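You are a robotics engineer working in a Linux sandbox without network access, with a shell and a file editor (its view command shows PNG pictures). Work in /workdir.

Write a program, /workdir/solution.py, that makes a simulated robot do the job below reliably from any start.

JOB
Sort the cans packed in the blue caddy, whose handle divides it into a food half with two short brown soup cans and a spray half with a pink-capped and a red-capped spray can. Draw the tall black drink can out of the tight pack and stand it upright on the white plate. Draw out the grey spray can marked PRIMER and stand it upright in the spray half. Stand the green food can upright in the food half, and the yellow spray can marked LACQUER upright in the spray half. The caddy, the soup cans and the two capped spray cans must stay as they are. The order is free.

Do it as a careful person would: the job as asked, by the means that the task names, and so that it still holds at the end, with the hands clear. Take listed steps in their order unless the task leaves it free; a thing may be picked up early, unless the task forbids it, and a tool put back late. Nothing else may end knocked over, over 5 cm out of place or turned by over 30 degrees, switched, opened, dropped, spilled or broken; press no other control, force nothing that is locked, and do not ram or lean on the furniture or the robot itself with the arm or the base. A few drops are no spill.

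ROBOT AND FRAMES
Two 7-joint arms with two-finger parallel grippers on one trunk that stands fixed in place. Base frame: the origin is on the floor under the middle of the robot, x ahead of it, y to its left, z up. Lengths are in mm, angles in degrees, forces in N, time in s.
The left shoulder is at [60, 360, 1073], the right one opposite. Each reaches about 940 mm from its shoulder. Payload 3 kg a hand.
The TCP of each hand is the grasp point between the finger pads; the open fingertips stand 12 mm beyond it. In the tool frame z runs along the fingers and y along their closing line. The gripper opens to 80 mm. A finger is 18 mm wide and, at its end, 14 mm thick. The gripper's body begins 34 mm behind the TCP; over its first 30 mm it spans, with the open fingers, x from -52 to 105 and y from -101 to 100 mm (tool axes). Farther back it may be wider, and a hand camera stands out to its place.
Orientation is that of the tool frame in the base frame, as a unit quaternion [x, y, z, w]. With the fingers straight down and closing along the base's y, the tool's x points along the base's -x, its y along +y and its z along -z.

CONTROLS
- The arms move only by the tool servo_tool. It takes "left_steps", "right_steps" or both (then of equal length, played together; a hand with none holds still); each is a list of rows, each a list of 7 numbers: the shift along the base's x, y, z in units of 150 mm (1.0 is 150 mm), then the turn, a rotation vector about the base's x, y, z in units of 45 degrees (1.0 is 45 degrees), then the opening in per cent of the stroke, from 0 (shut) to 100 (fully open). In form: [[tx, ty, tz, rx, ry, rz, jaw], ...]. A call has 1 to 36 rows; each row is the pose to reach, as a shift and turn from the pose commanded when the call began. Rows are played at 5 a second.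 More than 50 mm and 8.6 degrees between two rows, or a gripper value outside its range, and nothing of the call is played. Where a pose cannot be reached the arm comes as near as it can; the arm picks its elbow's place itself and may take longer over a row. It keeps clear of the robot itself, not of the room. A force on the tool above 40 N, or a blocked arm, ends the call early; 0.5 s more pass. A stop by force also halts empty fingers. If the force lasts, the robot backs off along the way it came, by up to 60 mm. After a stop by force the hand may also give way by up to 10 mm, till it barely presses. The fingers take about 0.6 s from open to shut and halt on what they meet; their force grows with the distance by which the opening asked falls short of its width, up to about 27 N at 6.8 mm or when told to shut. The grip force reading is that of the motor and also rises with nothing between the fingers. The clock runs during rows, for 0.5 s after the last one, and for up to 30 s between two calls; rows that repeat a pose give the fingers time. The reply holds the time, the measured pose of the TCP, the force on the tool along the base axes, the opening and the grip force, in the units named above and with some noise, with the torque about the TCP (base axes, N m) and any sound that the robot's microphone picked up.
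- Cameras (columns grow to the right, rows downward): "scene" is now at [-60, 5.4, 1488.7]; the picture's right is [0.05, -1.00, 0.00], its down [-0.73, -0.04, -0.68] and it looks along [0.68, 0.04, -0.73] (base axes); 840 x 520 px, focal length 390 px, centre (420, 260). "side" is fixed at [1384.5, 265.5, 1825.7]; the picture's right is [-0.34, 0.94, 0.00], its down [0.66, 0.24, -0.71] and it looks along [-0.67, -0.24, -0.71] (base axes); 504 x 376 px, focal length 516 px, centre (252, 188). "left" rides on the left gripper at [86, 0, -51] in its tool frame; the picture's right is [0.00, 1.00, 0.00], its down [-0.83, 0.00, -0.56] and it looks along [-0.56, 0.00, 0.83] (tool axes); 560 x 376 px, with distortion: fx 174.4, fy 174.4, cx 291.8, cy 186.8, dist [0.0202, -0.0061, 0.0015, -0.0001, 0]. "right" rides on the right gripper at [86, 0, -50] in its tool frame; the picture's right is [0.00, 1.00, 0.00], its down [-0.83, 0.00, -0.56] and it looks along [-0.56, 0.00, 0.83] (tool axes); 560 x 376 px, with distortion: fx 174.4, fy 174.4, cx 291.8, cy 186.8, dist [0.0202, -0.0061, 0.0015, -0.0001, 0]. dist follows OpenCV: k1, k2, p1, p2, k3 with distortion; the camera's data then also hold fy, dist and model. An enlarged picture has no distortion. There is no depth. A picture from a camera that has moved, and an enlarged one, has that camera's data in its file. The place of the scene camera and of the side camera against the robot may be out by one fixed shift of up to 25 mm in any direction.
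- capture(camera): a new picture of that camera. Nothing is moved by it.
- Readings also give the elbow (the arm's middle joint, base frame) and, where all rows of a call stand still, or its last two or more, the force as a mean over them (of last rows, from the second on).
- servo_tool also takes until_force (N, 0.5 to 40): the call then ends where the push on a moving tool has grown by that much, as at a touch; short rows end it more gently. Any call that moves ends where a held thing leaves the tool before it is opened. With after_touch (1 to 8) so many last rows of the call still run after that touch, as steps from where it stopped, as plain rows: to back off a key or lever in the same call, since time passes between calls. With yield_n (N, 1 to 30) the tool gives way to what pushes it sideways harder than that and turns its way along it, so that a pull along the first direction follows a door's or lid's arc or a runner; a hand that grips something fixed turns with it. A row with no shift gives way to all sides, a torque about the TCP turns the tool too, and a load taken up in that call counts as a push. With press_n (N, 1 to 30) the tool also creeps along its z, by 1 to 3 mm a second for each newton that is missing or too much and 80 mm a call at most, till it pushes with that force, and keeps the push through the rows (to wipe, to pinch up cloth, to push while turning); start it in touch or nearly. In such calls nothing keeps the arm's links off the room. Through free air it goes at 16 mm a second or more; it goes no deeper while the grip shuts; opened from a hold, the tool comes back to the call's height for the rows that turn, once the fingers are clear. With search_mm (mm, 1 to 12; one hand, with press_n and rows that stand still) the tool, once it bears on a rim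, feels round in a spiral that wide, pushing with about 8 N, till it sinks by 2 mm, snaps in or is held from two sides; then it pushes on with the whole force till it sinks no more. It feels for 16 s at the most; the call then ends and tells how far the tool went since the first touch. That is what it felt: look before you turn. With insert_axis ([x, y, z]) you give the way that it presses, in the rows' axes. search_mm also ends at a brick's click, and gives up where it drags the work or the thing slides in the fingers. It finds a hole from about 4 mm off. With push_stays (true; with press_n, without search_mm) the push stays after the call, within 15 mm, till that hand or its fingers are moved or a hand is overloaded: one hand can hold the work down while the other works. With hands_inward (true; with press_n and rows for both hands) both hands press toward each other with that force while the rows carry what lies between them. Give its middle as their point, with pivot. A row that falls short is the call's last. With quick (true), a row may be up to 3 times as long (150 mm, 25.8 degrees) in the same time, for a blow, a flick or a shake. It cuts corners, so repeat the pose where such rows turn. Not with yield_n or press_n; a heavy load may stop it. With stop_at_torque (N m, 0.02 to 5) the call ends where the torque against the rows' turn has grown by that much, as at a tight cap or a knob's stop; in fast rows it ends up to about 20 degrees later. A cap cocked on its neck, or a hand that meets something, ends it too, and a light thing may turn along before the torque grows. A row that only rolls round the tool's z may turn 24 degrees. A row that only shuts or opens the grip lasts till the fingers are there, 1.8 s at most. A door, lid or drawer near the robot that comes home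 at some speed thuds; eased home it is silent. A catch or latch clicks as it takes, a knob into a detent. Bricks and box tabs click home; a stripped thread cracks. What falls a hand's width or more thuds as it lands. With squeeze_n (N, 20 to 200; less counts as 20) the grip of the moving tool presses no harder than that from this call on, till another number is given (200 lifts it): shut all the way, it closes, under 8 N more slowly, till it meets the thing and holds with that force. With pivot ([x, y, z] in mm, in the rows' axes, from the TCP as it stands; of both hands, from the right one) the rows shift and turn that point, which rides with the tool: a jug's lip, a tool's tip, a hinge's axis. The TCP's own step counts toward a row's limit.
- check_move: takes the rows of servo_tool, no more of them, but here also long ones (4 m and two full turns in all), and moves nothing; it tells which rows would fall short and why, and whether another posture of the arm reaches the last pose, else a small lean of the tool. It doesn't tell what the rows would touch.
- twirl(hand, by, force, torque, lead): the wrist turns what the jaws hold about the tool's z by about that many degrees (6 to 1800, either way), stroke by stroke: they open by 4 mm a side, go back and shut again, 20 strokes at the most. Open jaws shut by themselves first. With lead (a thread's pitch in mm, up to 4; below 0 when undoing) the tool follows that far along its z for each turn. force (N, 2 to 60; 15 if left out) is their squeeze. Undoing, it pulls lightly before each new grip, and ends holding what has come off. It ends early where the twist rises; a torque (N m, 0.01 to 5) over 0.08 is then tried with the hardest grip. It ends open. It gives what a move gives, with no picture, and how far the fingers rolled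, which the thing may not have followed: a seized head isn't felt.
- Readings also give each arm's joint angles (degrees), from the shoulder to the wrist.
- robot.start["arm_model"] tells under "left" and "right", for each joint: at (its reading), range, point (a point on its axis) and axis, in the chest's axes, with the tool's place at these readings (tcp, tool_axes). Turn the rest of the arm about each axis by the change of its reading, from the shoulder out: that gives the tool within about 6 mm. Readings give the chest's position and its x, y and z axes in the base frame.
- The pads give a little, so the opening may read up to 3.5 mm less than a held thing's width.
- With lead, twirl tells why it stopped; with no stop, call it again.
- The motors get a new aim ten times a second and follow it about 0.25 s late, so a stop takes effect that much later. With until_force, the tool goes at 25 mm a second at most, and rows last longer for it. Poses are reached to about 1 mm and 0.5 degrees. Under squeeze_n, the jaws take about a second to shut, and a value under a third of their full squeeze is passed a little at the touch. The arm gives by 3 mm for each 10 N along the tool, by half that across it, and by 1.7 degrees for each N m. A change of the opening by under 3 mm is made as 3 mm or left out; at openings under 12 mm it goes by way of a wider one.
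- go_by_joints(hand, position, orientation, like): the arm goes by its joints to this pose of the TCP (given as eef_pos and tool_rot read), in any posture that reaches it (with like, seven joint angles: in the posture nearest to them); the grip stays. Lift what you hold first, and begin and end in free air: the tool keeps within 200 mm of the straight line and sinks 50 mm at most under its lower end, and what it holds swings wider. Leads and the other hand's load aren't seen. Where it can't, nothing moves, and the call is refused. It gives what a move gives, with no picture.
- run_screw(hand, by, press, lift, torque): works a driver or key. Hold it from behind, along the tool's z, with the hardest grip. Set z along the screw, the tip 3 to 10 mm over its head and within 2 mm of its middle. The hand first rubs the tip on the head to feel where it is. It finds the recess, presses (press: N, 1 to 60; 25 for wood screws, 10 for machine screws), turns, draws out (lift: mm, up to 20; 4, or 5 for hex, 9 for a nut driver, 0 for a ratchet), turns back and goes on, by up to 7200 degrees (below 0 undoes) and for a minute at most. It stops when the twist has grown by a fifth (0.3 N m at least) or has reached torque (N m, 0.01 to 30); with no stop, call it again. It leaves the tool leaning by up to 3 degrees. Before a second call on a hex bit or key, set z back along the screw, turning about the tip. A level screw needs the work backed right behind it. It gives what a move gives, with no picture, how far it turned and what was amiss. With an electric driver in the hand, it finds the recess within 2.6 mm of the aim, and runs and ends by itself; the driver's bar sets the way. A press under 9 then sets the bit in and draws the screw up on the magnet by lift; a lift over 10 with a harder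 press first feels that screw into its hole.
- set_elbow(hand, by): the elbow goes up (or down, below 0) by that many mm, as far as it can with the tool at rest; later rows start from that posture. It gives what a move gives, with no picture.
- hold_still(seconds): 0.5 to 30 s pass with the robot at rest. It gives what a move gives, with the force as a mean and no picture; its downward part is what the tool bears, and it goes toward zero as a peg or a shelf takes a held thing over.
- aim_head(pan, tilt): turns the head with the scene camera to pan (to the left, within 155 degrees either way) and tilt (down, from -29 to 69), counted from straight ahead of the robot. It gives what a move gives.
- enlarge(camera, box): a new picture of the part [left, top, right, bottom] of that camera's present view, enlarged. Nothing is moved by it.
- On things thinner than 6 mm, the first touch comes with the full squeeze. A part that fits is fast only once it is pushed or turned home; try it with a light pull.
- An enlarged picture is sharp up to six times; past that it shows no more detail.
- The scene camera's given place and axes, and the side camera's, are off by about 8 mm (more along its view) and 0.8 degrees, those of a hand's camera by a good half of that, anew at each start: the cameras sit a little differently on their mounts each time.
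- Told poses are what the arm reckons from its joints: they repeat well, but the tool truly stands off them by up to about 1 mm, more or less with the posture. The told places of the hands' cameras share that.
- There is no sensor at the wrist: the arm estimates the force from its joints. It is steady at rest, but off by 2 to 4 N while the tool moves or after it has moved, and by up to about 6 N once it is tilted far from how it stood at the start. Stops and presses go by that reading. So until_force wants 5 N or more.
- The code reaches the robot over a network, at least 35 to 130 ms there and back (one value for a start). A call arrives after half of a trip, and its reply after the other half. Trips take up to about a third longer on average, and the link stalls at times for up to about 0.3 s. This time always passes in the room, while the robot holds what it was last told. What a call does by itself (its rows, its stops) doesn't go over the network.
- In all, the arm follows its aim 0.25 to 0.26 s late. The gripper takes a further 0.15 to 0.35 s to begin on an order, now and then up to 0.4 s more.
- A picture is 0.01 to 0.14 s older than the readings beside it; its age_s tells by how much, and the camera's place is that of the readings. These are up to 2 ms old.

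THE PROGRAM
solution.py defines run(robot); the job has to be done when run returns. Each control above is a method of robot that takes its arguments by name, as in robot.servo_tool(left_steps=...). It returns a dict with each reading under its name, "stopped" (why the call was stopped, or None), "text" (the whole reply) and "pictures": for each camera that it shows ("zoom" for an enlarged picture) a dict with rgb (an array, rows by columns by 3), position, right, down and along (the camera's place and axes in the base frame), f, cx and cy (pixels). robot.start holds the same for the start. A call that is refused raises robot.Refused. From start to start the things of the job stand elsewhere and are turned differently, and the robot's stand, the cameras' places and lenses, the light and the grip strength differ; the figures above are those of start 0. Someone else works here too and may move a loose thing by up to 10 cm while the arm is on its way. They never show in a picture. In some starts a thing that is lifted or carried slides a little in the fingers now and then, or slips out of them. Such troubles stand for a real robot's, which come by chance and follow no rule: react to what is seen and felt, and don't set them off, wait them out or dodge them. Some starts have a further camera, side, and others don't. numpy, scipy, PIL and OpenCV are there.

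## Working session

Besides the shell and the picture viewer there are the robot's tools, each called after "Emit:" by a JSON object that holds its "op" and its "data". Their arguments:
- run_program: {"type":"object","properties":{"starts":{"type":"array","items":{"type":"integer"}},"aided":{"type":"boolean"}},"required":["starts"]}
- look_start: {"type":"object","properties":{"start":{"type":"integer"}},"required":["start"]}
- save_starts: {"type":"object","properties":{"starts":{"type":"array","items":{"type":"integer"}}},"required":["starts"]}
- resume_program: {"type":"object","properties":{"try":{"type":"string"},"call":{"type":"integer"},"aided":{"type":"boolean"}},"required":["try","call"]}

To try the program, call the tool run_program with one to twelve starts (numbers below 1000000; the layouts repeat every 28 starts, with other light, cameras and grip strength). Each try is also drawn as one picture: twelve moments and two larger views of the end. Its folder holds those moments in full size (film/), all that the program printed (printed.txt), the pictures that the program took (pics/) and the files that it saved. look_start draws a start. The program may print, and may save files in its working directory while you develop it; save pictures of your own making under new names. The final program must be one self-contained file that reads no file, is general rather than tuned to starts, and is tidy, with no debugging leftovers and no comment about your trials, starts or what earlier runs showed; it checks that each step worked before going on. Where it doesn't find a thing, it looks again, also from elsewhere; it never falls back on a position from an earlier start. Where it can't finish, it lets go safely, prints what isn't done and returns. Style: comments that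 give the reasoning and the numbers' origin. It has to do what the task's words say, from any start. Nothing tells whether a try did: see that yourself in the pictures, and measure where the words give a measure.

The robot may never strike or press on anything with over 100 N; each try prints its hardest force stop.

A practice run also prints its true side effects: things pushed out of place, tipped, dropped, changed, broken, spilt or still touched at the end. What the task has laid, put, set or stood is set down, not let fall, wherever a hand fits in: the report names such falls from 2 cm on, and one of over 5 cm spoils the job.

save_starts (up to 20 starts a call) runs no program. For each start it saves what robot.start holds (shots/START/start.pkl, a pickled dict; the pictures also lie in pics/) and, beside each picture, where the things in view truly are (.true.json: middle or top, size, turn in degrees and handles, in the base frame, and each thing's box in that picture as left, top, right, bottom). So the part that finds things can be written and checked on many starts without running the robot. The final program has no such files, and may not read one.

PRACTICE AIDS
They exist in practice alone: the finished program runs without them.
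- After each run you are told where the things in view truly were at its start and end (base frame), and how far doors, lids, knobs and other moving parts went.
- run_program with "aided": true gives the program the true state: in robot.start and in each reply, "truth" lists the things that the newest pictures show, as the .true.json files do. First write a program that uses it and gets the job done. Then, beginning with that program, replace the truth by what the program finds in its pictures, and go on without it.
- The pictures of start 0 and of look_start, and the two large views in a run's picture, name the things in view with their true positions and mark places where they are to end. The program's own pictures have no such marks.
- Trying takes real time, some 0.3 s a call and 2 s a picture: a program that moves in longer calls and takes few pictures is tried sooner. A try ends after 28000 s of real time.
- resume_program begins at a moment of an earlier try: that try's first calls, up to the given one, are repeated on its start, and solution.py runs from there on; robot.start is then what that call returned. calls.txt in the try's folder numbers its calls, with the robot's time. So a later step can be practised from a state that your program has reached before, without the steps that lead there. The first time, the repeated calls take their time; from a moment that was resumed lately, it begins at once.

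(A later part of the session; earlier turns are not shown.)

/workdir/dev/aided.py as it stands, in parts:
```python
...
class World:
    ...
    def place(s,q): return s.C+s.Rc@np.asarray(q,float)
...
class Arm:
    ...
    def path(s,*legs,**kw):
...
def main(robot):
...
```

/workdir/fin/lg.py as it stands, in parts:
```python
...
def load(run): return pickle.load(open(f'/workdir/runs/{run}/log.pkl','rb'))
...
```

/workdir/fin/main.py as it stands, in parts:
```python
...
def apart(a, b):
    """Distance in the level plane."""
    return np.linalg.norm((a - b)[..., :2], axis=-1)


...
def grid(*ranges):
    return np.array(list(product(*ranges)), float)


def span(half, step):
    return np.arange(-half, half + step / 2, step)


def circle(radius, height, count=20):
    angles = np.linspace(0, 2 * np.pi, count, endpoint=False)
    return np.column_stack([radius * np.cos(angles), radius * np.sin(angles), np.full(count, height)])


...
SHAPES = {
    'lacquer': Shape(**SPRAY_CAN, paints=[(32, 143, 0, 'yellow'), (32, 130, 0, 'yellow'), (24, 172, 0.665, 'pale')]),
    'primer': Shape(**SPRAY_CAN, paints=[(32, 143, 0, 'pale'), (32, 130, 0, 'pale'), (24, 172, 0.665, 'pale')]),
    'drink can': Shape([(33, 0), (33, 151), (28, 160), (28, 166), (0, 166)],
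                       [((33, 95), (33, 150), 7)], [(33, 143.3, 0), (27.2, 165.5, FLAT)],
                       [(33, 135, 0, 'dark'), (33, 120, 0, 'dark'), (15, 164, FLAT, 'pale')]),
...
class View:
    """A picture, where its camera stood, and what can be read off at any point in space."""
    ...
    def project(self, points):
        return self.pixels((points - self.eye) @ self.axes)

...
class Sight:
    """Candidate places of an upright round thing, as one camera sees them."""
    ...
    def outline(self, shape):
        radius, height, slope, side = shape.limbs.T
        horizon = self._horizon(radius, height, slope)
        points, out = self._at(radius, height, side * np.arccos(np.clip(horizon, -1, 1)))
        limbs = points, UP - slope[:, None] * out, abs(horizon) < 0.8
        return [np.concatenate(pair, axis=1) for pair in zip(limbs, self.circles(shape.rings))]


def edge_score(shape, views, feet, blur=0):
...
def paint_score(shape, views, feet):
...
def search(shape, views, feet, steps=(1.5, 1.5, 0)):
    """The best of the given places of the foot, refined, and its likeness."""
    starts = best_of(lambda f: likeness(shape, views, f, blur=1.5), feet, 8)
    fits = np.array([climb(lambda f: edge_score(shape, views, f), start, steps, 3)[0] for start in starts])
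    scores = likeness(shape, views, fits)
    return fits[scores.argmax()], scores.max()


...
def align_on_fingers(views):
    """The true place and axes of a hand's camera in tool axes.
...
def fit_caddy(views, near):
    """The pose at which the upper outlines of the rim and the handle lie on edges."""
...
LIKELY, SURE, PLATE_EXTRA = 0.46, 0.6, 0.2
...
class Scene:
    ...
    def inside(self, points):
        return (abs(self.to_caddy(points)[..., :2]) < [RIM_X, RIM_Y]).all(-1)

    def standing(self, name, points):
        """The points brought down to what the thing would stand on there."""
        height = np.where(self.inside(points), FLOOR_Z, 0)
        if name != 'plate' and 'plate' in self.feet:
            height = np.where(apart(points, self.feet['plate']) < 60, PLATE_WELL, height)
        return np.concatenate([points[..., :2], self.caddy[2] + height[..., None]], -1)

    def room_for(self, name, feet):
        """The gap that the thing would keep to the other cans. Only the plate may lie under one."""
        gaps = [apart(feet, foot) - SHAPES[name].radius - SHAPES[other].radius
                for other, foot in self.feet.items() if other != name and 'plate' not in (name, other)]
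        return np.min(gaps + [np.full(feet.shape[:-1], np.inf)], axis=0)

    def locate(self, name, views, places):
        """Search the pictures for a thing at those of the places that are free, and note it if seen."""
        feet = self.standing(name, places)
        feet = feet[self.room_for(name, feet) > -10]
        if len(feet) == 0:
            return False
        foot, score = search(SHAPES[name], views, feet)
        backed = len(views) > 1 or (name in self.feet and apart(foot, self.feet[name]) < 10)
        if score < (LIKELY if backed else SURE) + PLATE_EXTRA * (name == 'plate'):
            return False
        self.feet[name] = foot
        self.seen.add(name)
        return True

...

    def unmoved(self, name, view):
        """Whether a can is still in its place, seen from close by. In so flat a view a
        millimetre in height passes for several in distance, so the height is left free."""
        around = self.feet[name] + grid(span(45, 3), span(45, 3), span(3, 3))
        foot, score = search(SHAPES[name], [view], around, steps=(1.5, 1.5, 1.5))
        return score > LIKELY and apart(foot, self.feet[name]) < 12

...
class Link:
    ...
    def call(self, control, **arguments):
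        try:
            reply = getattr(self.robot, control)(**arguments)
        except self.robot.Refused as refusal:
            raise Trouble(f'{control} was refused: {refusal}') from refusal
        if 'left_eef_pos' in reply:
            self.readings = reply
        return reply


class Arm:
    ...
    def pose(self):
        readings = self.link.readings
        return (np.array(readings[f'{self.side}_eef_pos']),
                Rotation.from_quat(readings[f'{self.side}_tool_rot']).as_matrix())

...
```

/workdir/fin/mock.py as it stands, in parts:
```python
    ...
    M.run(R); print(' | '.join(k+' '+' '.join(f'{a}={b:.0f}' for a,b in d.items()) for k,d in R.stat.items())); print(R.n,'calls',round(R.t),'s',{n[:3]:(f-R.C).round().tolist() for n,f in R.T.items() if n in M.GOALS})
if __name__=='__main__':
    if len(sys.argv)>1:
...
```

Emit:
{"op": "run_program", "data": {"starts": [420002,421488,422974,424459,425946,427431,428916,430402]}}

```text
start 420002: the program ran to its end; ended at 326 s after 232 calls; force stops 0; side effects: none; picture: runs/020_start420002/film.png
truly, at the start (base frame, mm): drink can middle [562.0, 176.0, 926.0], turned -90.0 degrees; side plate middle [627.0, -288.0, 849.0], turned 174.0 degrees; primer spray can middle [561.0, 104.0, 934.0], turned -90.0 degrees; can of green lentils middle [563.0, -102.0, 894.0], turned 114.0 degrees; lacquer spray can middle [711.0, -100.0, 930.0], turned 170.0 degrees; lid middle [672.0, 256.0, 1035.0], turned -90.0 degrees; primer can button middle [561.0, 104.0, 1037.0], slid to -0.0 (shut 0.0, open 4.0); lid middle [678.0, 189.0, 997.0], turned -90.0 degrees; can of soup middle [562.0, 253.0, 898.0], turned -90.0 degrees; air freshener can middle [677.0, 258.0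, 943.0], turned -90.0 degrees; lacquer can button middle [711.0, -100.0, 1033.0], slid to -0.0 (shut 0.0, open 4.0); carry caddy middle [620.0, 140.0, 945.0], turned -90.0 degrees; penetrating oil can middle [679.0, 189.0, 925.0], turned -90.0 degrees; can of soup middle [561.0, 27.0, 898.0], turned -90.0 degrees; hard hat middle [955.0, 200.0, 911.0], turned -60.0 degrees
truly, at the end (base frame, mm): drink can middle [627.0, -287.0, 928.0], turned -147.0 degrees; side plate middle [627.0, -288.0, 849.0], turned 174.0 degrees; primer spray can middle [692.0, 30.0, 934.0], turned -40.0 degrees; can of green lentils middle [561.0, 141.0, 898.0], turned 161.0 degrees; lacquer spray can middle [690.0, 106.0, 934.0], turned -120.0 degrees; lid middle [673.0, 256.0, 1034.0], turned -90.0 degrees; can of soup middle [563.0, 253.0, 898.0], turned -90.0 degrees
truly, parts that move: primer can button slides from 0 (shut) to 4 (open) mm: -0 at the start, -0 to -0 on the way, -0 at the end; lacquer can button slides from 0 (shut) to 4 (open) mm: -0 at the start, -0 to -0 on the way, -0 at the end; paint tin handle turns from 0 (shut) to 205 (open) degrees: -0 at the start, -0 to -0 on the way, -0 at the end
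green can: the green can is no longer in front of the fingers
The lacquer stands in the spray half.
The primer stands in the spray half.
The drink can stands on the plate.
The green can stands in the food half.

start 421488: the program ran to its end; ended at 274 s after 204 calls; force stops 0; side effects: none; picture: runs/020_start421488/film.png
truly, at the start (base frame, mm): drink can middle [612.0, 226.0, 926.0], turned -90.0 degrees; side plate middle [688.0, -236.0, 849.0], turned -73.0 degrees; primer spray can middle [611.0, 154.0, 934.0], turned -90.0 degrees; can of green lentils middle [600.0, -60.0, 894.0], turned -90.0 degrees; caddy top [612.0, 190.0, 843.0], turned -90.0 degrees; lacquer spray can middle [695.0, -56.0, 930.0], turned -156.0 degrees; primer can button middle [611.0, 154.0, 1037.0], slid to -0.0 (shut 0.0, open 4.0); lacquer can button middle [695.0, -56.0, 1032.0], slid to -0.0 (shut 0.0, open 4.0); lid middle [722.0, 306.0, 1035.0], turned -90.0 degrees; lid middle [728.0, 239.0, 997.0], turned -90.0 degrees; can of soup middle [612.0, 303.0, 898.0], turned -90.0 degrees; carry caddy middle [670.0, 190.0, 945.0], turned -90.0 degrees; can of soup middle [611.0, 77.0, 898.0], turned -90.0 degrees; penetrating oil can middle [729.0, 239.0, 925.0], turned -90.0 degrees; air freshener can middle [728.0, 308.0, 943.0], turned -90.0 degrees
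truly, at the end (base frame, mm): drink can middle [689.0, -235.0, 928.0], turned -149.0 degrees; side plate middle [688.0, -236.0, 849.0], turned -73.0 degrees; primer spray can middle [740.0, 75.0, 934.0], turned -43.0 degrees; can of green lentils middle [606.0, 189.0, 898.0], turned -22.0 degrees; lacquer spray can middle [737.0, 151.0, 934.0], turned -98.0 degrees
truly, parts that move: primer can button slides from 0 (shut) to 4 (open) mm: -0 at the start, -0 to -0 on the way, -0 at the end; lacquer can button slides from 0 (shut) to 4 (open) mm: -0 at the start, -0 to -0 on the way, -0 at the end; paint tin handle turns from 0 (shut) to 205 (open) degrees: -0 at the start, -0 to -0 on the way, -0 at the end
The lacquer stands in the spray half.
The primer stands in the spray half.
The drink can stands on the plate.
The green can stands in the food half.

start 422974: the program ran to its end; ended at 362 s after 282 calls; force stops 0; side effects: none; picture: runs/020_start422974/film.png
truly, at the start (base frame, mm): drink can middle [562.0, 226.0, 926.0], turned -90.0 degrees; side plate middle [620.0, -220.0, 849.0], turned -90.0 degrees; primer spray can middle [561.0, 154.0, 934.0], turned -90.0 degrees; caddy top [679.0, 189.0, 844.0], turned -90.0 degrees; can of green lentils middle [527.0, -54.0, 895.0], turned 146.0 degrees; caddy top [562.0, 190.0, 843.0], turned -90.0 degrees; lacquer spray can middle [683.0, -62.0, 930.0], turned -122.0 degrees; lid middle [672.0, 306.0, 1035.0], turned -90.0 degrees; lid middle [678.0, 239.0, 997.0], turned -90.0 degrees; primer can button middle [561.0, 154.0, 1037.0], slid to -0.0 (shut 0.0, open 4.0); lacquer can button middle [683.0, -62.0, 1032.0], slid to -0.0 (shut 0.0, open 4.0); air freshener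 can middle [677.0, 308.0, 943.0], turned -90.0 degrees; can of soup middle [562.0, 303.0, 898.0], turned -90.0 degrees; penetrating oil can middle [679.0, 239.0, 925.0], turned -90.0 degrees; carry caddy middle [620.0, 190.0, 945.0], turned -90.0 degrees; can of soup middle [561.0, 77.0, 898.0], turned -90.0 degrees
truly, at the end (base frame, mm): drink can middle [617.0, -218.0, 928.0], turned -149.0 degrees; side plate middle [620.0, -220.0, 849.0], turned -90.0 degrees; primer spray can middle [691.0, 75.0, 934.0], turned -43.0 degrees; caddy top [680.0, 189.0, 843.0], turned -90.0 degrees; can of green lentils middle [559.0, 190.0, 898.0], turned -142.0 degrees; lacquer spray can middle [690.0, 155.0, 934.0], turned -63.0 degrees; lid middle [673.0, 306.0, 1034.0], turned -90.0 degrees; can of soup middle [562.0, 303.0, 898.0], turned -90.0 degrees
truly, parts that move: primer can button slides from 0 (shut) to 4 (open) mm: -0 at the start, -0 to -0 on the way, -0 at the end; lacquer can button slides from 0 (shut) to 4 (open) mm: -0 at the start, -0 to -0 on the way, -0 at the end
primer: stopped in row 2 (left hand): the held thing left the tool; the commanded pose is now the measured one
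primer: stopped in row 3 (left hand): the held thing left the tool; the commanded pose is now the measured one
The lacquer stands in the spray half.
The primer stands in the spray half.
The drink can stands on the plate.
The green can stands in the food half.

start 424459: the program ran to its end; ended at 311 s after 232 calls; force stops 0; side effects: none; picture: runs/020_start424459/film.png
truly, at the start (base frame, mm): drink can middle [612.0, 226.0, 926.0], turned -90.0 degrees; side plate middle [717.0, -254.0, 849.0], turned -167.0 degrees; primer spray can middle [611.0, 154.0, 934.0], turned -90.0 degrees; caddy top [729.0, 189.0, 844.0], turned -90.0 degrees; can of green lentils middle [624.0, -50.0, 894.0], turned 168.0 degrees; caddy top [612.0, 190.0, 843.0], turned -90.0 degrees; lacquer spray can middle [720.0, -63.0, 930.0], turned 102.0 degrees; lid middle [722.0, 306.0, 1035.0], turned -90.0 degrees; can of soup middle [612.0, 303.0, 898.0], turned -90.0 degrees; primer can button middle [611.0, 154.0, 1037.0], slid to -0.0 (shut 0.0, open 4.0); lid middle [728.0, 239.0, 997.0], turned -90.0 degrees; air freshener can middle [727.0, 308.0, 943.0], turned -90.0 degrees; lacquer can button middle [720.0, -63.0, 1032.0], slid to -0.0 (shut 0.0, open 4.0); penetrating oil can middle [729.0, 239.0, 925.0], turned -90.0 degrees; carry caddy middle [670.0, 190.0, 945.0], turned -90.0 degrees; can of soup middle [611.0, 77.0, 898.0], turned -90.0 degrees
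truly, at the end (base frame, mm): drink can middle [714.0, -252.0, 928.0], turned -152.0 degrees; side plate middle [717.0, -254.0, 849.0], turned -167.0 degrees; primer spray can middle [741.0, 73.0, 934.0], turned -43.0 degrees; caddy top [730.0, 189.0, 843.0], turned -90.0 degrees; can of green lentils middle [608.0, 188.0, 898.0], turned -152.0 degrees; lacquer spray can middle [739.0, 153.0, 934.0], turned 171.0 degrees
truly, parts that move: primer can button slides from 0 (shut) to 4 (open) mm: -0 at the start, -0 to -0 on the way, -0 at the end; lacquer can button slides from 0 (shut) to 4 (open) mm: -0 at the start, -0 to -0 on the way, -0 at the end; paint tin handle turns from 0 (shut) to 205 (open) degrees: -0 at the start, -0 to -0 on the way, -0 at the end
green can: the green can is no longer in front of the fingers
The lacquer stands in the spray half.
The primer stands in the spray half.
The drink can stands on the plate.
The green can stands in the food half.

start 425946: the program ran to its end; ended at 258 s after 199 calls; force stops 0; side effects: none; picture: runs/020_start425946/film.png
truly, at the start (base frame, mm): drink can middle [562.0, 226.0, 926.0], turned -90.0 degrees; side plate middle [652.0, -236.0, 849.0], turned -14.0 degrees; primer spray can middle [561.0, 154.0, 934.0], turned -90.0 degrees; caddy top [679.0, 189.0, 844.0], turned -90.0 degrees; can of green lentils middle [595.0, -56.0, 894.0], turned -176.0 degrees; lacquer spray can middle [702.0, -53.0, 930.0], turned 177.0 degrees; primer can button middle [561.0, 154.0, 1037.0], slid to -0.0 (shut 0.0, open 4.0); lacquer can button middle [702.0, -53.0, 1032.0], slid to -0.0 (shut 0.0, open 4.0); lid middle [672.0, 306.0, 1035.0], turned -90.0 degrees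; can of soup middle [562.0, 303.0, 898.0], turned -90.0 degrees; lid middle [678.0, 239.0, 997.0], turned -90.0 degrees; carry caddy middle [620.0, 190.0, 945.0], turned -90.0 degrees; air freshener can middle [677.0, 308.0, 943.0], turned -90.0 degrees; penetrating oil can middle [679.0, 239.0, 925.0], turned -90.0 degrees; can of soup middle [561.0, 77.0, 898.0], turned -90.0 degrees
truly, at the end (base frame, mm): drink can middle [651.0, -235.0, 928.0], turned -149.0 degrees; side plate middle [652.0, -236.0, 849.0], turned -14.0 degrees; primer spray can middle [691.0, 79.0, 935.0], turned -39.0 degrees; caddy top [680.0, 189.0, 844.0], turned -90.0 degrees; can of green lentils middle [557.0, 189.0, 898.0], turned -103.0 degrees; lacquer spray can middle [689.0, 154.0, 935.0], turned -125.0 degrees; lid middle [673.0, 306.0, 1034.0], turned -90.0 degrees; can of soup middle [562.0, 303.0, 898.0], turned -90.0 degrees
truly, parts that move: primer can button slides from 0 (shut) to 4 (open) mm: -0 at the start, -0 to -0 on the way, -0 at the end; lacquer can button slides from 0 (shut) to 4 (open) mm: -0 at the start, -0 to -0 on the way, -0 at the end; paint tin handle turns from 0 (shut) to 205 (open) degrees: -0 at the start, -0 to -0 on the way, -0 at the end
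The lacquer stands in the spray half.
The primer stands in the spray half.
The drink can stands on the plate.
The green can stands in the food half.

start 427431: the program ran to its end; ended at 270 s after 201 calls; force stops 0; side effects: none; picture: runs/020_start427431/film.png
truly, at the start (base frame, mm): drink can middle [662.0, 226.0, 926.0], turned -90.0 degrees; side plate middle [687.0, -247.0, 849.0], turned 15.0 degrees; primer spray can middle [661.0, 154.0, 934.0], turned -90.0 degrees; can of green lentils middle [699.0, -56.0, 894.0], turned 90.0 degrees; lacquer spray can middle [790.0, -60.0, 930.0], turned -90.0 degrees; primer can button middle [661.0, 154.0, 1037.0], slid to -0.0 (shut 0.0, open 4.0); lid middle [772.0, 306.0, 1035.0], turned -90.0 degrees; lid middle [778.0, 239.0, 997.0], turned -90.0 degrees; can of soup middle [662.0, 303.0, 898.0], turned -90.0 degrees; lacquer can button middle [790.0, -60.0, 1032.0], slid to -0.0 (shut 0.0, open 4.0); air freshener can middle [777.0, 308.0, 943.0], turned -90.0 degrees; carry caddy middle [720.0, 190.0, 945.0], turned -90.0 degrees; penetrating oil can middle [779.0, 239.0, 925.0], turned -90.0 degrees; can of soup middle [661.0, 77.0, 898.0], turned -90.0 degrees
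truly, at the end (base frame, mm): drink can middle [688.0, -248.0, 928.0], turned -149.0 degrees; side plate middle [687.0, -247.0, 849.0], turned 15.0 degrees; primer spray can middle [794.0, 75.0, 934.0], turned -38.0 degrees; can of green lentils middle [657.0, 189.0, 898.0], turned 162.0 degrees; lacquer spray can middle [789.0, 153.0, 934.0], turned -28.0 degrees
truly, parts that move: primer can button slides from 0 (shut) to 4 (open) mm: -0 at the start, -0 to -0 on the way, -0 at the end; lacquer can button slides from 0 (shut) to 4 (open) mm: -0 at the start, -0 to -0 on the way, -0 at the end; paint tin handle turns from 0 (shut) to 205 (open) degrees: -0 at the start, -0 to -0 on the way, -0 at the end
The lacquer stands in the spray half.
The primer stands in the spray half.
The drink can stands on the plate.
The green can stands in the food half.

start 428916: the program ran to its end; ended at 261 s after 200 calls; force stops 0; side effects: none; picture: runs/020_start428916/film.png
truly, at the start (base frame, mm): drink can middle [612.0, 226.0, 926.0], turned -90.0 degrees; side plate middle [725.0, -230.0, 849.0], turned 84.0 degrees; primer spray can middle [611.0, 154.0, 934.0], turned -90.0 degrees; caddy top [729.0, 190.0, 844.0], turned -90.0 degrees; can of green lentils middle [600.0, -60.0, 894.0], turned -90.0 degrees; caddy top [612.0, 190.0, 843.0], turned -90.0 degrees; lacquer spray can middle [708.0, -67.0, 930.0], turned -1.0 degrees; primer can button middle [611.0, 154.0, 1037.0], slid to -0.0 (shut 0.0, open 4.0); lacquer can button middle [708.0, -67.0, 1032.0], slid to -0.0 (shut 0.0, open 4.0); lid middle [721.0, 306.0, 1035.0], turned -90.0 degrees; lid middle [728.0, 240.0, 997.0], turned -90.0 degrees; can of soup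 middle [612.0, 303.0, 898.0], turned -90.0 degrees; carry caddy middle [670.0, 190.0, 945.0], turned -90.0 degrees; can of soup middle [611.0, 77.0, 898.0], turned -90.0 degrees; air freshener can middle [727.0, 309.0, 943.0], turned -90.0 degrees; penetrating oil can middle [729.0, 240.0, 925.0], turned -90.0 degrees
truly, at the end (base frame, mm): drink can middle [724.0, -233.0, 928.0], turned -150.0 degrees; side plate middle [725.0, -230.0, 849.0], turned 84.0 degrees; primer spray can middle [741.0, 82.0, 935.0], turned -39.0 degrees; caddy top [730.0, 190.0, 844.0], turned -90.0 degrees; can of green lentils middle [608.0, 191.0, 898.0], turned -22.0 degrees; lacquer spray can middle [739.0, 155.0, 935.0], turned 62.0 degrees
truly, parts that move: primer can button slides from 0 (shut) to 4 (open) mm: -0 at the start, -0 to -0 on the way, -0 at the end; lacquer can button slides from 0 (shut) to 4 (open) mm: -0 at the start, -0 to -0 on the way, -0 at the end; paint tin handle turns from 0 (shut) to 205 (open) degrees: -0 at the start, -0 to -0 on the way, -0 at the end
The lacquer stands in the spray half.
The primer stands in the spray half.
The drink can stands on the plate.
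The green can stands in the food half.

start 430402: the program ran to its end; ended at 410 s after 283 calls; force stops 0; side effects: none; picture: runs/020_start430402/film.png
truly, at the start (base frame, mm): drink can middle [662.0, 226.0, 926.0], turned -90.0 degrees; side plate middle [773.0, -226.0, 849.0], turned -76.0 degrees; primer spray can middle [661.0, 154.0, 934.0], turned -90.0 degrees; can of green lentils middle [634.0, -50.0, 895.0], turned -4.0 degrees; caddy top [662.0, 190.0, 843.0], turned -90.0 degrees; lacquer spray can middle [790.0, -60.0, 930.0], turned -90.0 degrees; primer can button middle [661.0, 154.0, 1037.0], slid to -0.0 (shut 0.0, open 4.0); lid middle [772.0, 306.0, 1035.0], turned -90.0 degrees; lid middle [778.0, 239.0, 997.0], turned -90.0 degrees; lacquer can button middle [790.0, -60.0, 1032.0], slid to -0.0 (shut 0.0, open 4.0); can of soup middle [662.0, 303.0, 898.0], turned -90.0 degrees; can of soup middle [661.0, 77.0, 898.0], turned -90.0 degrees; carry caddy middle [720.0, 190.0, 945.0], turned -90.0 degrees; air freshener can middle [777.0, 308.0, 943.0], turned -90.0 degrees; penetrating oil can middle [779.0, 239.0, 925.0], turned -90.0 degrees
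truly, at the end (base frame, mm): drink can middle [771.0, -228.0, 928.0], turned -149.0 degrees; side plate middle [773.0, -226.0, 849.0], turned -76.0 degrees; primer spray can middle [792.0, 77.0, 935.0], turned -39.0 degrees; can of green lentils middle [660.0, 190.0, 898.0], turned 30.0 degrees; lacquer spray can middle [788.0, 152.0, 935.0], turned -20.0 degrees
truly, parts that move: primer can button slides from 0 (shut) to 4 (open) mm: -0 at the start, -0 to -0 on the way, -0 at the end; lacquer can button slides from 0 (shut) to 4 (open) mm: -0 at the start, -0 to -0 on the way, -0 at the end; paint tin handle turns from 0 (shut) to 205 (open) degrees: -0 at the start, -0 to -0 on the way, -0 at the end
green can: the green can is no longer in front of the fingers
green can: the green can is no longer where it was
green can: the green can is no longer where it was
The lacquer stands in the spray half.
The primer stands in the spray half.
The drink can stands on the plate.
The green can stands in the food half.
```

View /workdir/runs/020_start430402/film.png

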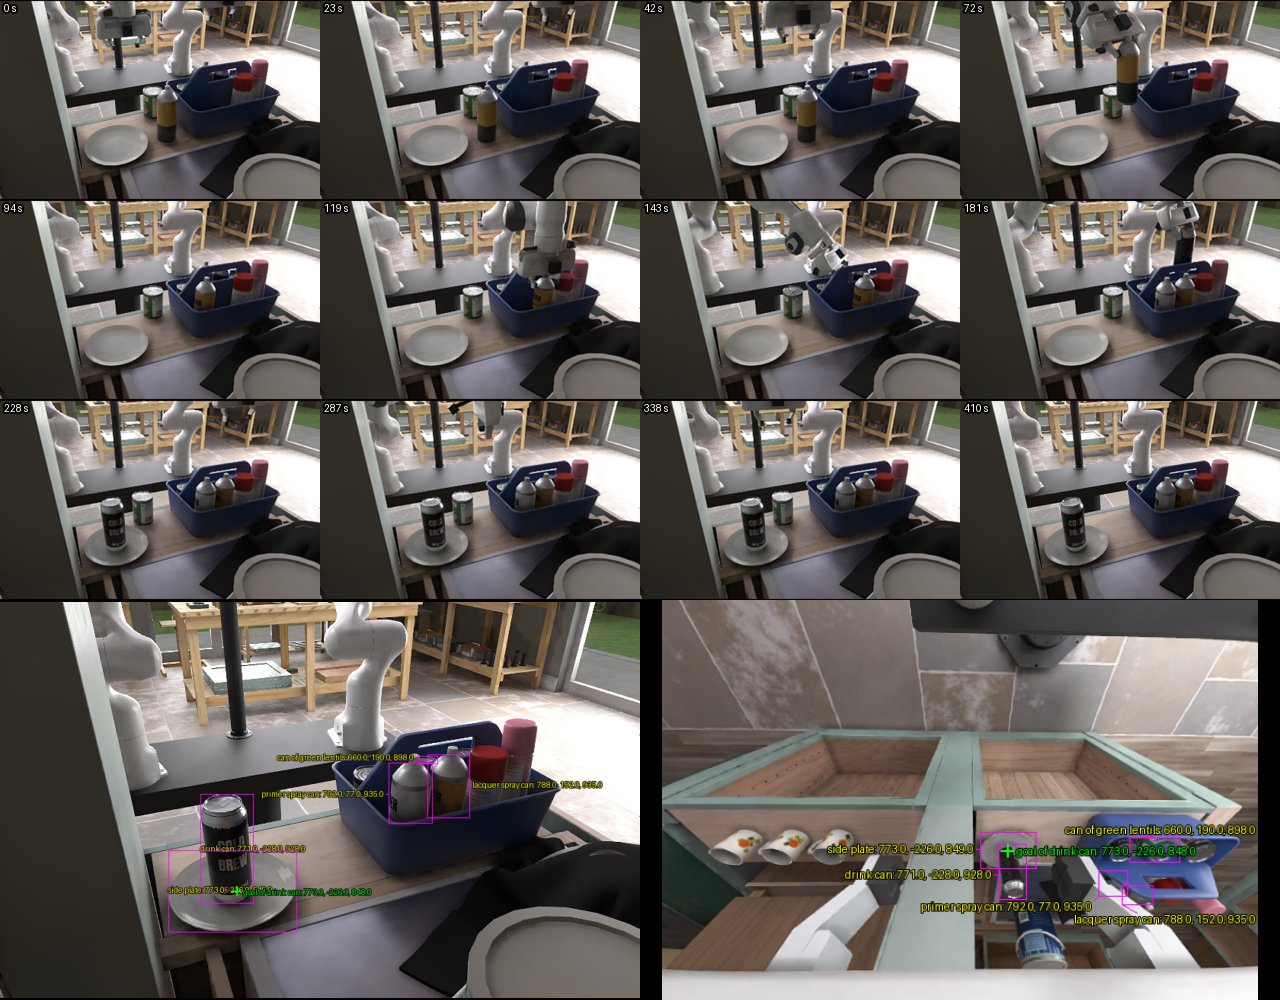

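```bash
cd /workdir/runs/020_start430402; ls pics | grep png | tr '\n' ' '; echo; awk 'NR>=150' calls.txt | awk '{printf "%s:%s:%s ", $1,$2,substr($4,1,3)}'; echo; cat pics/$(ls pics | grep json | tail -1)
```

```text
000_left.png 000_right.png 000_scene.png 000_side.png 011_left.png 013_left.png 016_left.png 018_left.png 020_left.png 023_left.png 025_left.png 028_left.png 034_right.png 036_right.png 039_right.png 041_right.png 044_right.png 048_right.png 051_right.png 057_right.png 059_right.png 062_right.png 076_right.png 082_left.png 086_left.png 088_left.png 094_left.png 107_left.png 113_right.png 118_right.png 120_right.png 126_right.png 128_right.png 130_right.png 143_right.png 145_right.png 148_right.png 151_right.png 156_right.png 158_right.png 161_right.png 164_right.png 167_right.png 175_right.png 182_left.png 185_left.png 187_left.png 192_left.png 194_left.png 196_left.png 198_left.png 204_right.png 206_right.png 209_right.png 211_right.png 217_left.png 220_left.png 222_left.png 224_left.png 226_left.png 229_left.png 234_right.png 236_right.png 238_right.png 241_right.png 247_left.png 250_left.png 252_left.png 254_left.png 256_left.png 258_left.png 264_right.png 266_right.png 268_right.png 270_right.png 276_left.png 279_left.png 281_left.png 287_left.png 289_left.png 291_left.png 300_left.png 303_left.png 305_left.png 307_left.png 309_left.png 314_right.png 316_right.png 319_right.png 321_right.png 
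150:201.8:go_ 151:204.2:ser 152:207.4:ser 153:209.4:ser 154:209.5:cap 155:209.9:che 156:212.0:ser 157:212.1:cap 158:213.9:ser 159:214.0:cap 160:215.7:ser 161:216.9:ser 162:220.3:ser 163:220.3:cap 164:222.8:ser 165:222.9:cap 166:224.7:ser 167:224.8:cap 168:226.2:ser 169:226.3:cap 170:227.7:ser 171:230.9:ser 172:234.0:ser 173:235.6:ser 174:235.7:cap 175:237.9:ser 176:238.0:cap 177:240.2:ser 178:240.3:cap 179:243.0:ser 180:243.1:cap 181:249.5:ser 182:252.6:ser 183:255.8:ser 184:258.7:ser 185:258.8:cap 186:259.2:che 187:260.4:ser 188:260.5:cap 189:263.5:ser 190:263.6:cap 191:266.8:ser 192:266.9:cap 193:268.8:ser 194:268.9:cap 195:270.5:ser 196:270.6:cap 197:271.9:ser 198:275.1:ser 199:277.5:ser 200:279.1:ser 201:279.2:cap 202:281.5:ser 203:281.6:cap 204:283.9:ser 205:284.1:cap 206:286.7:ser 207:286.8:cap 208:293.1:ser 209:296.2:ser 210:299.4:ser 211:302.4:ser 212:302.5:cap 213:302.9:che 214:304.6:ser 215:304.7:cap 216:307.8:ser 217:307.9:cap 218:311.1:ser 219:311.1:cap 220:313.0:ser 221:313.1:cap 222:314.6:ser 223:314.7:cap 224:316.7:ser 225:319.2:ser 226:322.4:ser 227:324.0:ser 228:324.1:cap 229:326.3:ser 230:326.4:cap 231:328.6:ser 232:328.8:cap 233:331.5:ser 234:331.6:cap 235:338.0:ser 236:340.6:ser 237:343.0:ser 238:346.1:ser 239:346.2:cap 240:346.6:che 241:347.8:ser 242:348.0:cap 243:349.7:ser 244:349.8:cap 245:351.0:ser 246:354.0:ser 247:355.6:ser 248:357.4:ser 249:357.5:cap 250:358.7:ser 251:358.8:cap 252:360.8:ser 253:360.9:cap 254:362.7:ser 255:364.5:ser 256:366.5:ser 257:368.9:ser 258:370.7:ser 259:372.9:ser 260:374.1:ser 261:375.1:ser 262:375.2:cap 263:376.7:ser 264:376.8:cap 265:379.2:ser 266:379.3:cap 267:381.2:ser 268:381.3:cap 269:382.9:ser 270:383.1:cap 271:385.1:ser 272:388.2:ser 273:391.4:ser 274:392.9:ser 275:393.0:cap 276:395.2:ser 277:395.4:cap 278:397.6:ser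 279:397.7:cap 280:400.3:ser 281:400.4:cap 282:406.3:ser 283:409.5:ser 
{"position": [682.2, -116.1, 1230.3], "right": [-0.9816, 0.1907, -0.0014], "down": [0.1565, 0.8102, 0.565], "along": [0.1089, 0.5544, -0.8251], "f": 174.4, "cx": 291.8, "cy": 186.8, "fy": 174.4, "dist": [0.0202, -0.0061, 0.0015, -0.0001, 0], "model": "radial", "age_s": 0.118}
```

Emit:
{"op": "save_starts", "data": {"starts": [430402]}}

```text
shots/430402: start.pkl, pics/000_scene.true.json, pics/000_right.true.json, pics/000_left.true.json, pics/000_side.true.json
```

```bash
cd /workdir/fin; cat > t_430.py <<'EOF'
import sys, json, pickle, numpy as np, cv2
sys.path.insert(0,'/workdir/fin')
from main import *
D='/workdir/runs/020_start430402/pics/'
s=pickle.load(open('/workdir/shots/430402/start.pkl','rb'))
def mount(side):
    p=s['pictures'][side]; tcp=np.array(s[side+'_eef_pos']); T=Rotation.from_quat(s[side+'_tool_rot']).as_matrix()
    A=np.column_stack([p['right'],p['down'],p['along']])
    return (np.array(p['position'])-tcp)@T, T.T@A
def view(n,side):
    p=json.load(open(f'{D}{n:03d}_{side}.json')); p['rgb']=cv2.imread(f'{D}{n:03d}_{side}.png')[...,::-1].copy()
    e,a=mount(side); A=np.column_stack([p['right'],p['down'],p['along']]); T=A@a.T
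    return View(p,(np.array(p['position'])-T@e,T))
cam={'left':align_on_fingers([view(n,'left') for n in (11,13,16,18)]),'right':align_on_fingers([view(n,'right') for n in (34,36,39,41)])}
def V(n,side):
    v=view(n,side); v.mount(*cam[side],80); return v
if __name__=='__main__':
    sh=SHAPES['green can']; z=839
    G=np.array([715,-94,z])+grid(span(120,3),span(120,3),[0])
    for ns in ((204,206,209,211),(234,236,238,241),(264,266,268,270)):
        f,sc=search(sh,[V(n,'right') for n in ns],G); print(ns,f.round(1),round(sc,2))
    tiles=[]
    for n in (217,220,247,250,276,279):
        v=V(n,'left'); f,sc=search(sh,[v],G)
        f2,sc2=search(sh,[v],np.array([715,-94,z])+grid(span(6,3),span(6,3),[0]))
        print(n,v.tool[0].round(0),f.round(1),round(sc,2),'| near truth',f2.round(1),round(sc2,2), 'edge',edge_score(sh,[v],f2[None]).round(2),'paint',paint_score(sh,[v],f2[None]).round(2))
        im=cv2.resize(v.rgb.astype(np.uint8),None,fx=4,fy=4,interpolation=cv2.INTER_CUBIC)
        for ff,c in ((f,(255,0,0)),(f2,(0,255,255))):
            P,_,fa=Sight(v,ff[None]).outline(sh)
            for q in v.project(P[0][fa[0]]): cv2.circle(im,tuple(((q+.5)*4).astype(int)),1,c,-1)
        c=((v.project(f2+[0,0,80])+.5)*4).astype(int); im=cv2.copyMakeBorder(im,200,200,200,200,0)
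        tiles.append(im[c[1]:c[1]+400,c[0]:c[0]+400])
    cv2.imwrite('/workdir/fin/t430.png',np.vstack([np.hstack(tiles[0::2]),np.hstack(tiles[1::2])])[...,::-1])
EOF
python3 t_430.py
```

```text
(204, 206, 209, 211) [659.1 -98.1 839. ] 0.64
(234, 236, 238, 241) [659.5 -98.1 839. ] 0.67
(264, 266, 268, 270) [659.5 -98.5 839. ] 0.66
217 [ 607.  -53. 1139.] [ 662.1 -101.5  839. ] 0.59 | near truth [725.5 -85.8 839. ] 0.24 edge [0.12] paint [0.31]
220 [ 656.  -98. 1139.] [ 661.4 -100.4  839. ] 0.59 | near truth [ 715.8 -101.9  839. ] 0.2 edge [0.06] paint [0.33]
247 [ 606.  -54. 1139.] [ 661.8 -101.1  839. ] 0.57 | near truth [717.2 -80.5 839. ] 0.25 edge [0.12] paint [0.32]
250 [ 657.  -97. 1140.] [659.1 -98.5 839. ] 0.6 | near truth [717.6 -98.5 839. ] 0.19 edge [0.06] paint [0.33]
276 [ 604.  -51. 1139.] [ 661.  -100.8  839. ] 0.56 | near truth [728.5 -89.9 839. ] 0.23 edge [0.11] paint [0.29]
279 [ 657.  -98. 1139.] [658.8 -98.5 839. ] 0.63 | near truth [723.2 -96.6 839. ] 0.16 edge [0.04] paint [0.31]
```

View /workdir/fin/t430.png

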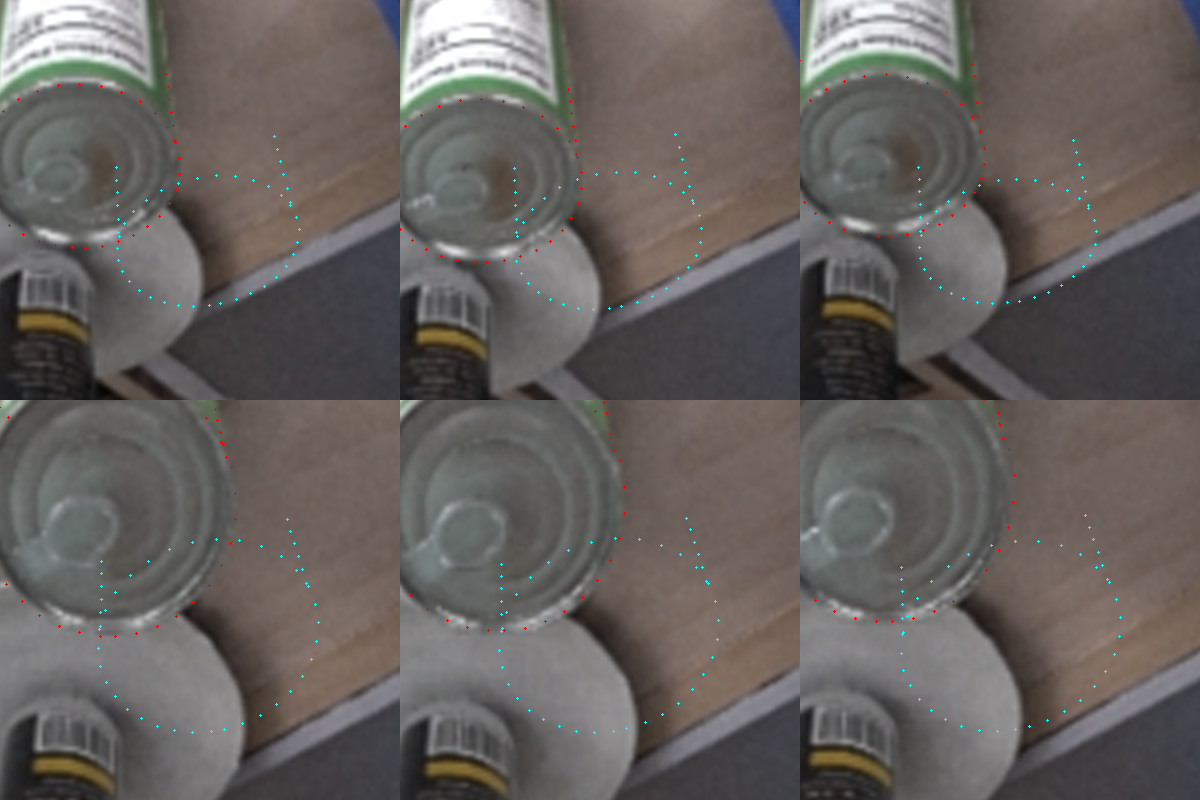

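```bash
cd /workdir/fin; cat > t_430b.py <<'EOF'
from t_430 import *
sh=SHAPES['green can']
for tour,(a,b),rs in (((192,194,196,198),(217,220),(204,206,209,211)),((222,224,226,229),(247,250),(234,236,238,241)),((252,254,256,258),(276,279),(264,266,268,270))):
    L=[V(n,'left') for n in tour]
    pose,sc=fit_caddy(L,np.array([720,190,839,0.]))
    z=pose[2]; print('caddy',pose.round(1),round(sc,2))
    f0,s0=search(sh,[V(n,'right') for n in rs],np.array([659,-98,z])+grid(span(120,3),span(120,3),[0]))
    f1,s1=search(sh,[V(a,'left')],f0+grid(span(120,3),span(120,3),[0]))
    v=V(b,'left')
    print(f0.round(1),round(s0,2),f1.round(1),round(s1,2))
    for d in ((0,0),(1,0),(0,1),(1,1),(2,1),(1,2),(2,2),(.5,.5),(1.5,1.5)):
        f2,s2=search(sh,[v],f1+[*d,0]+grid(span(120,3),span(120,3),[0]))
        print('   ',d,f2.round(1),round(s2,2),round(apart(f1,f2),1))
EOF
python3 t_430b.py
```

```text
caddy [ 7.208e+02  1.886e+02  8.392e+02 -7.000e-01] 0.61
[659.  -98.  839.2] 0.64 [ 661.6 -101.4  839.2] 0.59
    (0, 0) [ 542.8 -111.9  839.2] 0.6 119.3
    (1, 0) [ 543.  -111.5  839.2] 0.6 119.1
    (0, 1) [ 542.8 -111.6  839.2] 0.6 119.3
    (1, 1) [ 543.  -111.6  839.2] 0.6 119.1
    (2, 1) [ 542.9 -111.6  839.2] 0.6 119.2
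    (1, 2) [ 543.  -111.4  839.2] 0.6 119.0
    (2, 2) [ 542.9 -111.4  839.2] 0.6 119.2
    (0.5, 0.5) [ 542.9 -111.4  839.2] 0.6 119.2
    (1.5, 1.5) [ 542.8 -111.9  839.2] 0.6 119.3
caddy [ 7.206e+02  1.885e+02  8.394e+02 -7.000e-01] 0.6
[659.4 -98.4 839.4] 0.66 [ 661.2 -101.   839.4] 0.57
    (0, 0) [ 543.1 -110.8  839.4] 0.61 118.5
    (1, 0) [ 543.  -110.   839.4] 0.61 118.6
    (0, 1) [ 543.1 -110.1  839.4] 0.61 118.5
    (1, 1) [658.9 -98.5 839.4] 0.61 3.4
    (2, 1) [ 543.2 -110.5  839.4] 0.61 118.4
    (1, 2) [ 543.4 -110.6  839.4] 0.61 118.3
    (2, 2) [ 543.2 -110.6  839.4] 0.62 118.4
    (0.5, 0.5) [ 543.2 -110.6  839.4] 0.62 118.4
    (1.5, 1.5) [ 543.1 -110.8  839.4] 0.61 118.5
caddy [ 7.211e+02  1.885e+02  8.388e+02 -8.000e-01] 0.6
[659.4 -98.8 838.8] 0.66 [ 660.9 -101.   838.8] 0.56
    (0, 0) [658.6 -98.8 838.8] 0.63 3.2
    (1, 0) [658.9 -98.8 838.8] 0.62 3.0
    (0, 1) [658.6 -98.9 838.8] 0.62 3.1
    (1, 1) [658.9 -98.9 838.8] 0.62 2.9
    (2, 1) [658.8 -98.9 838.8] 0.63 3.0
    (1, 2) [658.9 -98.6 838.8] 0.63 3.1
    (2, 2) [658.8 -98.6 838.8] 0.63 3.2
    (0.5, 0.5) [658.8 -98.6 838.8] 0.63 3.2
    (1.5, 1.5) [658.6 -98.8 838.8] 0.63 3.2
```

```bash
cd /workdir/fin; cat > t_430c.py <<'EOF'
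from t_430 import *
sh=SHAPES['green can']; v=V(220,'left')
im=cv2.resize(v.rgb.astype(np.uint8),None,fx=2,fy=2,interpolation=cv2.INTER_CUBIC)
for ff,c in ((np.array([542.8,-111.9,839.2]),(255,0,0)),(np.array([661.4,-100.4,839.2]),(0,255,255))):
    P,_,fa=Sight(v,ff[None]).outline(sh)
    for q in v.project(P[0][fa[0]]): cv2.circle(im,tuple(((q+.5)*2).astype(int)),2,c,-1)
    print(ff,edge_score(sh,[v],ff[None]),paint_score(sh,[v],ff[None]))
cv2.imwrite('t430c.png',im[...,::-1])
EOF
python3 t_430c.py
python3 - <<'EOF'
s=open('/workdir/fin/main.py').read()
old=s[s.index('    def locate(self, name, views, places):'):s.index('    def unmoved(self, name, view):')]
new='''    def locate(self, name, views, places, only_if_stayed=False):
        """Search the pictures for a thing at those of the places that are free, and note it if seen."""
        feet = self.standing(name, places)
        feet = feet[self.room_for(name, feet) > -10]
        if len(feet) == 0:
            return False
        foot, score = search(SHAPES[name], views, feet)
        stayed = name in self.feet and apart(foot, self.feet[name]) < 10
        needed = (LIKELY if stayed or len(views) > 1 else SURE) + PLATE_EXTRA * (name == 'plate')
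        if score < needed or (only_if_stayed and not stayed):
            return False
        self.feet[name] = foot
        self.seen.add(name)
        return True

    def follow(self, name, views):
        """Search round the last place. A can in the caddy gets only as far as a slip takes it,
        and has lookalikes close by. Someone may move a loose thing by 100 mm; but where it
        has stayed, clutter that far off must not outvote it."""
        close, wide = (self.feet[name] + grid(span(reach, 3), span(reach, 3), [0]) for reach in (45, 120))
        if self.inside(self.feet[name]):
            return self.locate(name, views, close)
        return self.locate(name, views, close, only_if_stayed=True) or self.locate(name, views, wide)

'''
open('/workdir/fin/main.py','w').write(s.replace(old,new))
EOF
awk 'length>120' main.py; cat margins.py | head -20; nproc
```

```text
[ 542.8 -111.9  839.2] [0.46446014] [0.33333334]
[ 661.4 -100.4  839.2] [0.45249891] [0.33333334]
import sys,numpy as np
from lg import load
for run in sys.argv[1:]:
    L=load(run); print('==',run)
    d={}
    for l in L:
        if l[0]=='search': d.setdefault((l[1][:5],len(l[2])),[]).append((l[4],l[5]))
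    print(' '.join(f'{k[0]}{k[1]}:{min(a for a,b in v):.2f}/{min(a-b for a,b in v):.2f}' for k,v in sorted(d.items())))
    for k in('survey','feel_down','measure_slide','take','choose_yaw','refused'):
        v=[l[1] for l in L if l[0]==k][:12]
        if v: print(k,' '.join(str(np.round(x,1)) if k=='survey' else ','.join(str(y)[:5] for y in x) for x in v))
2
```

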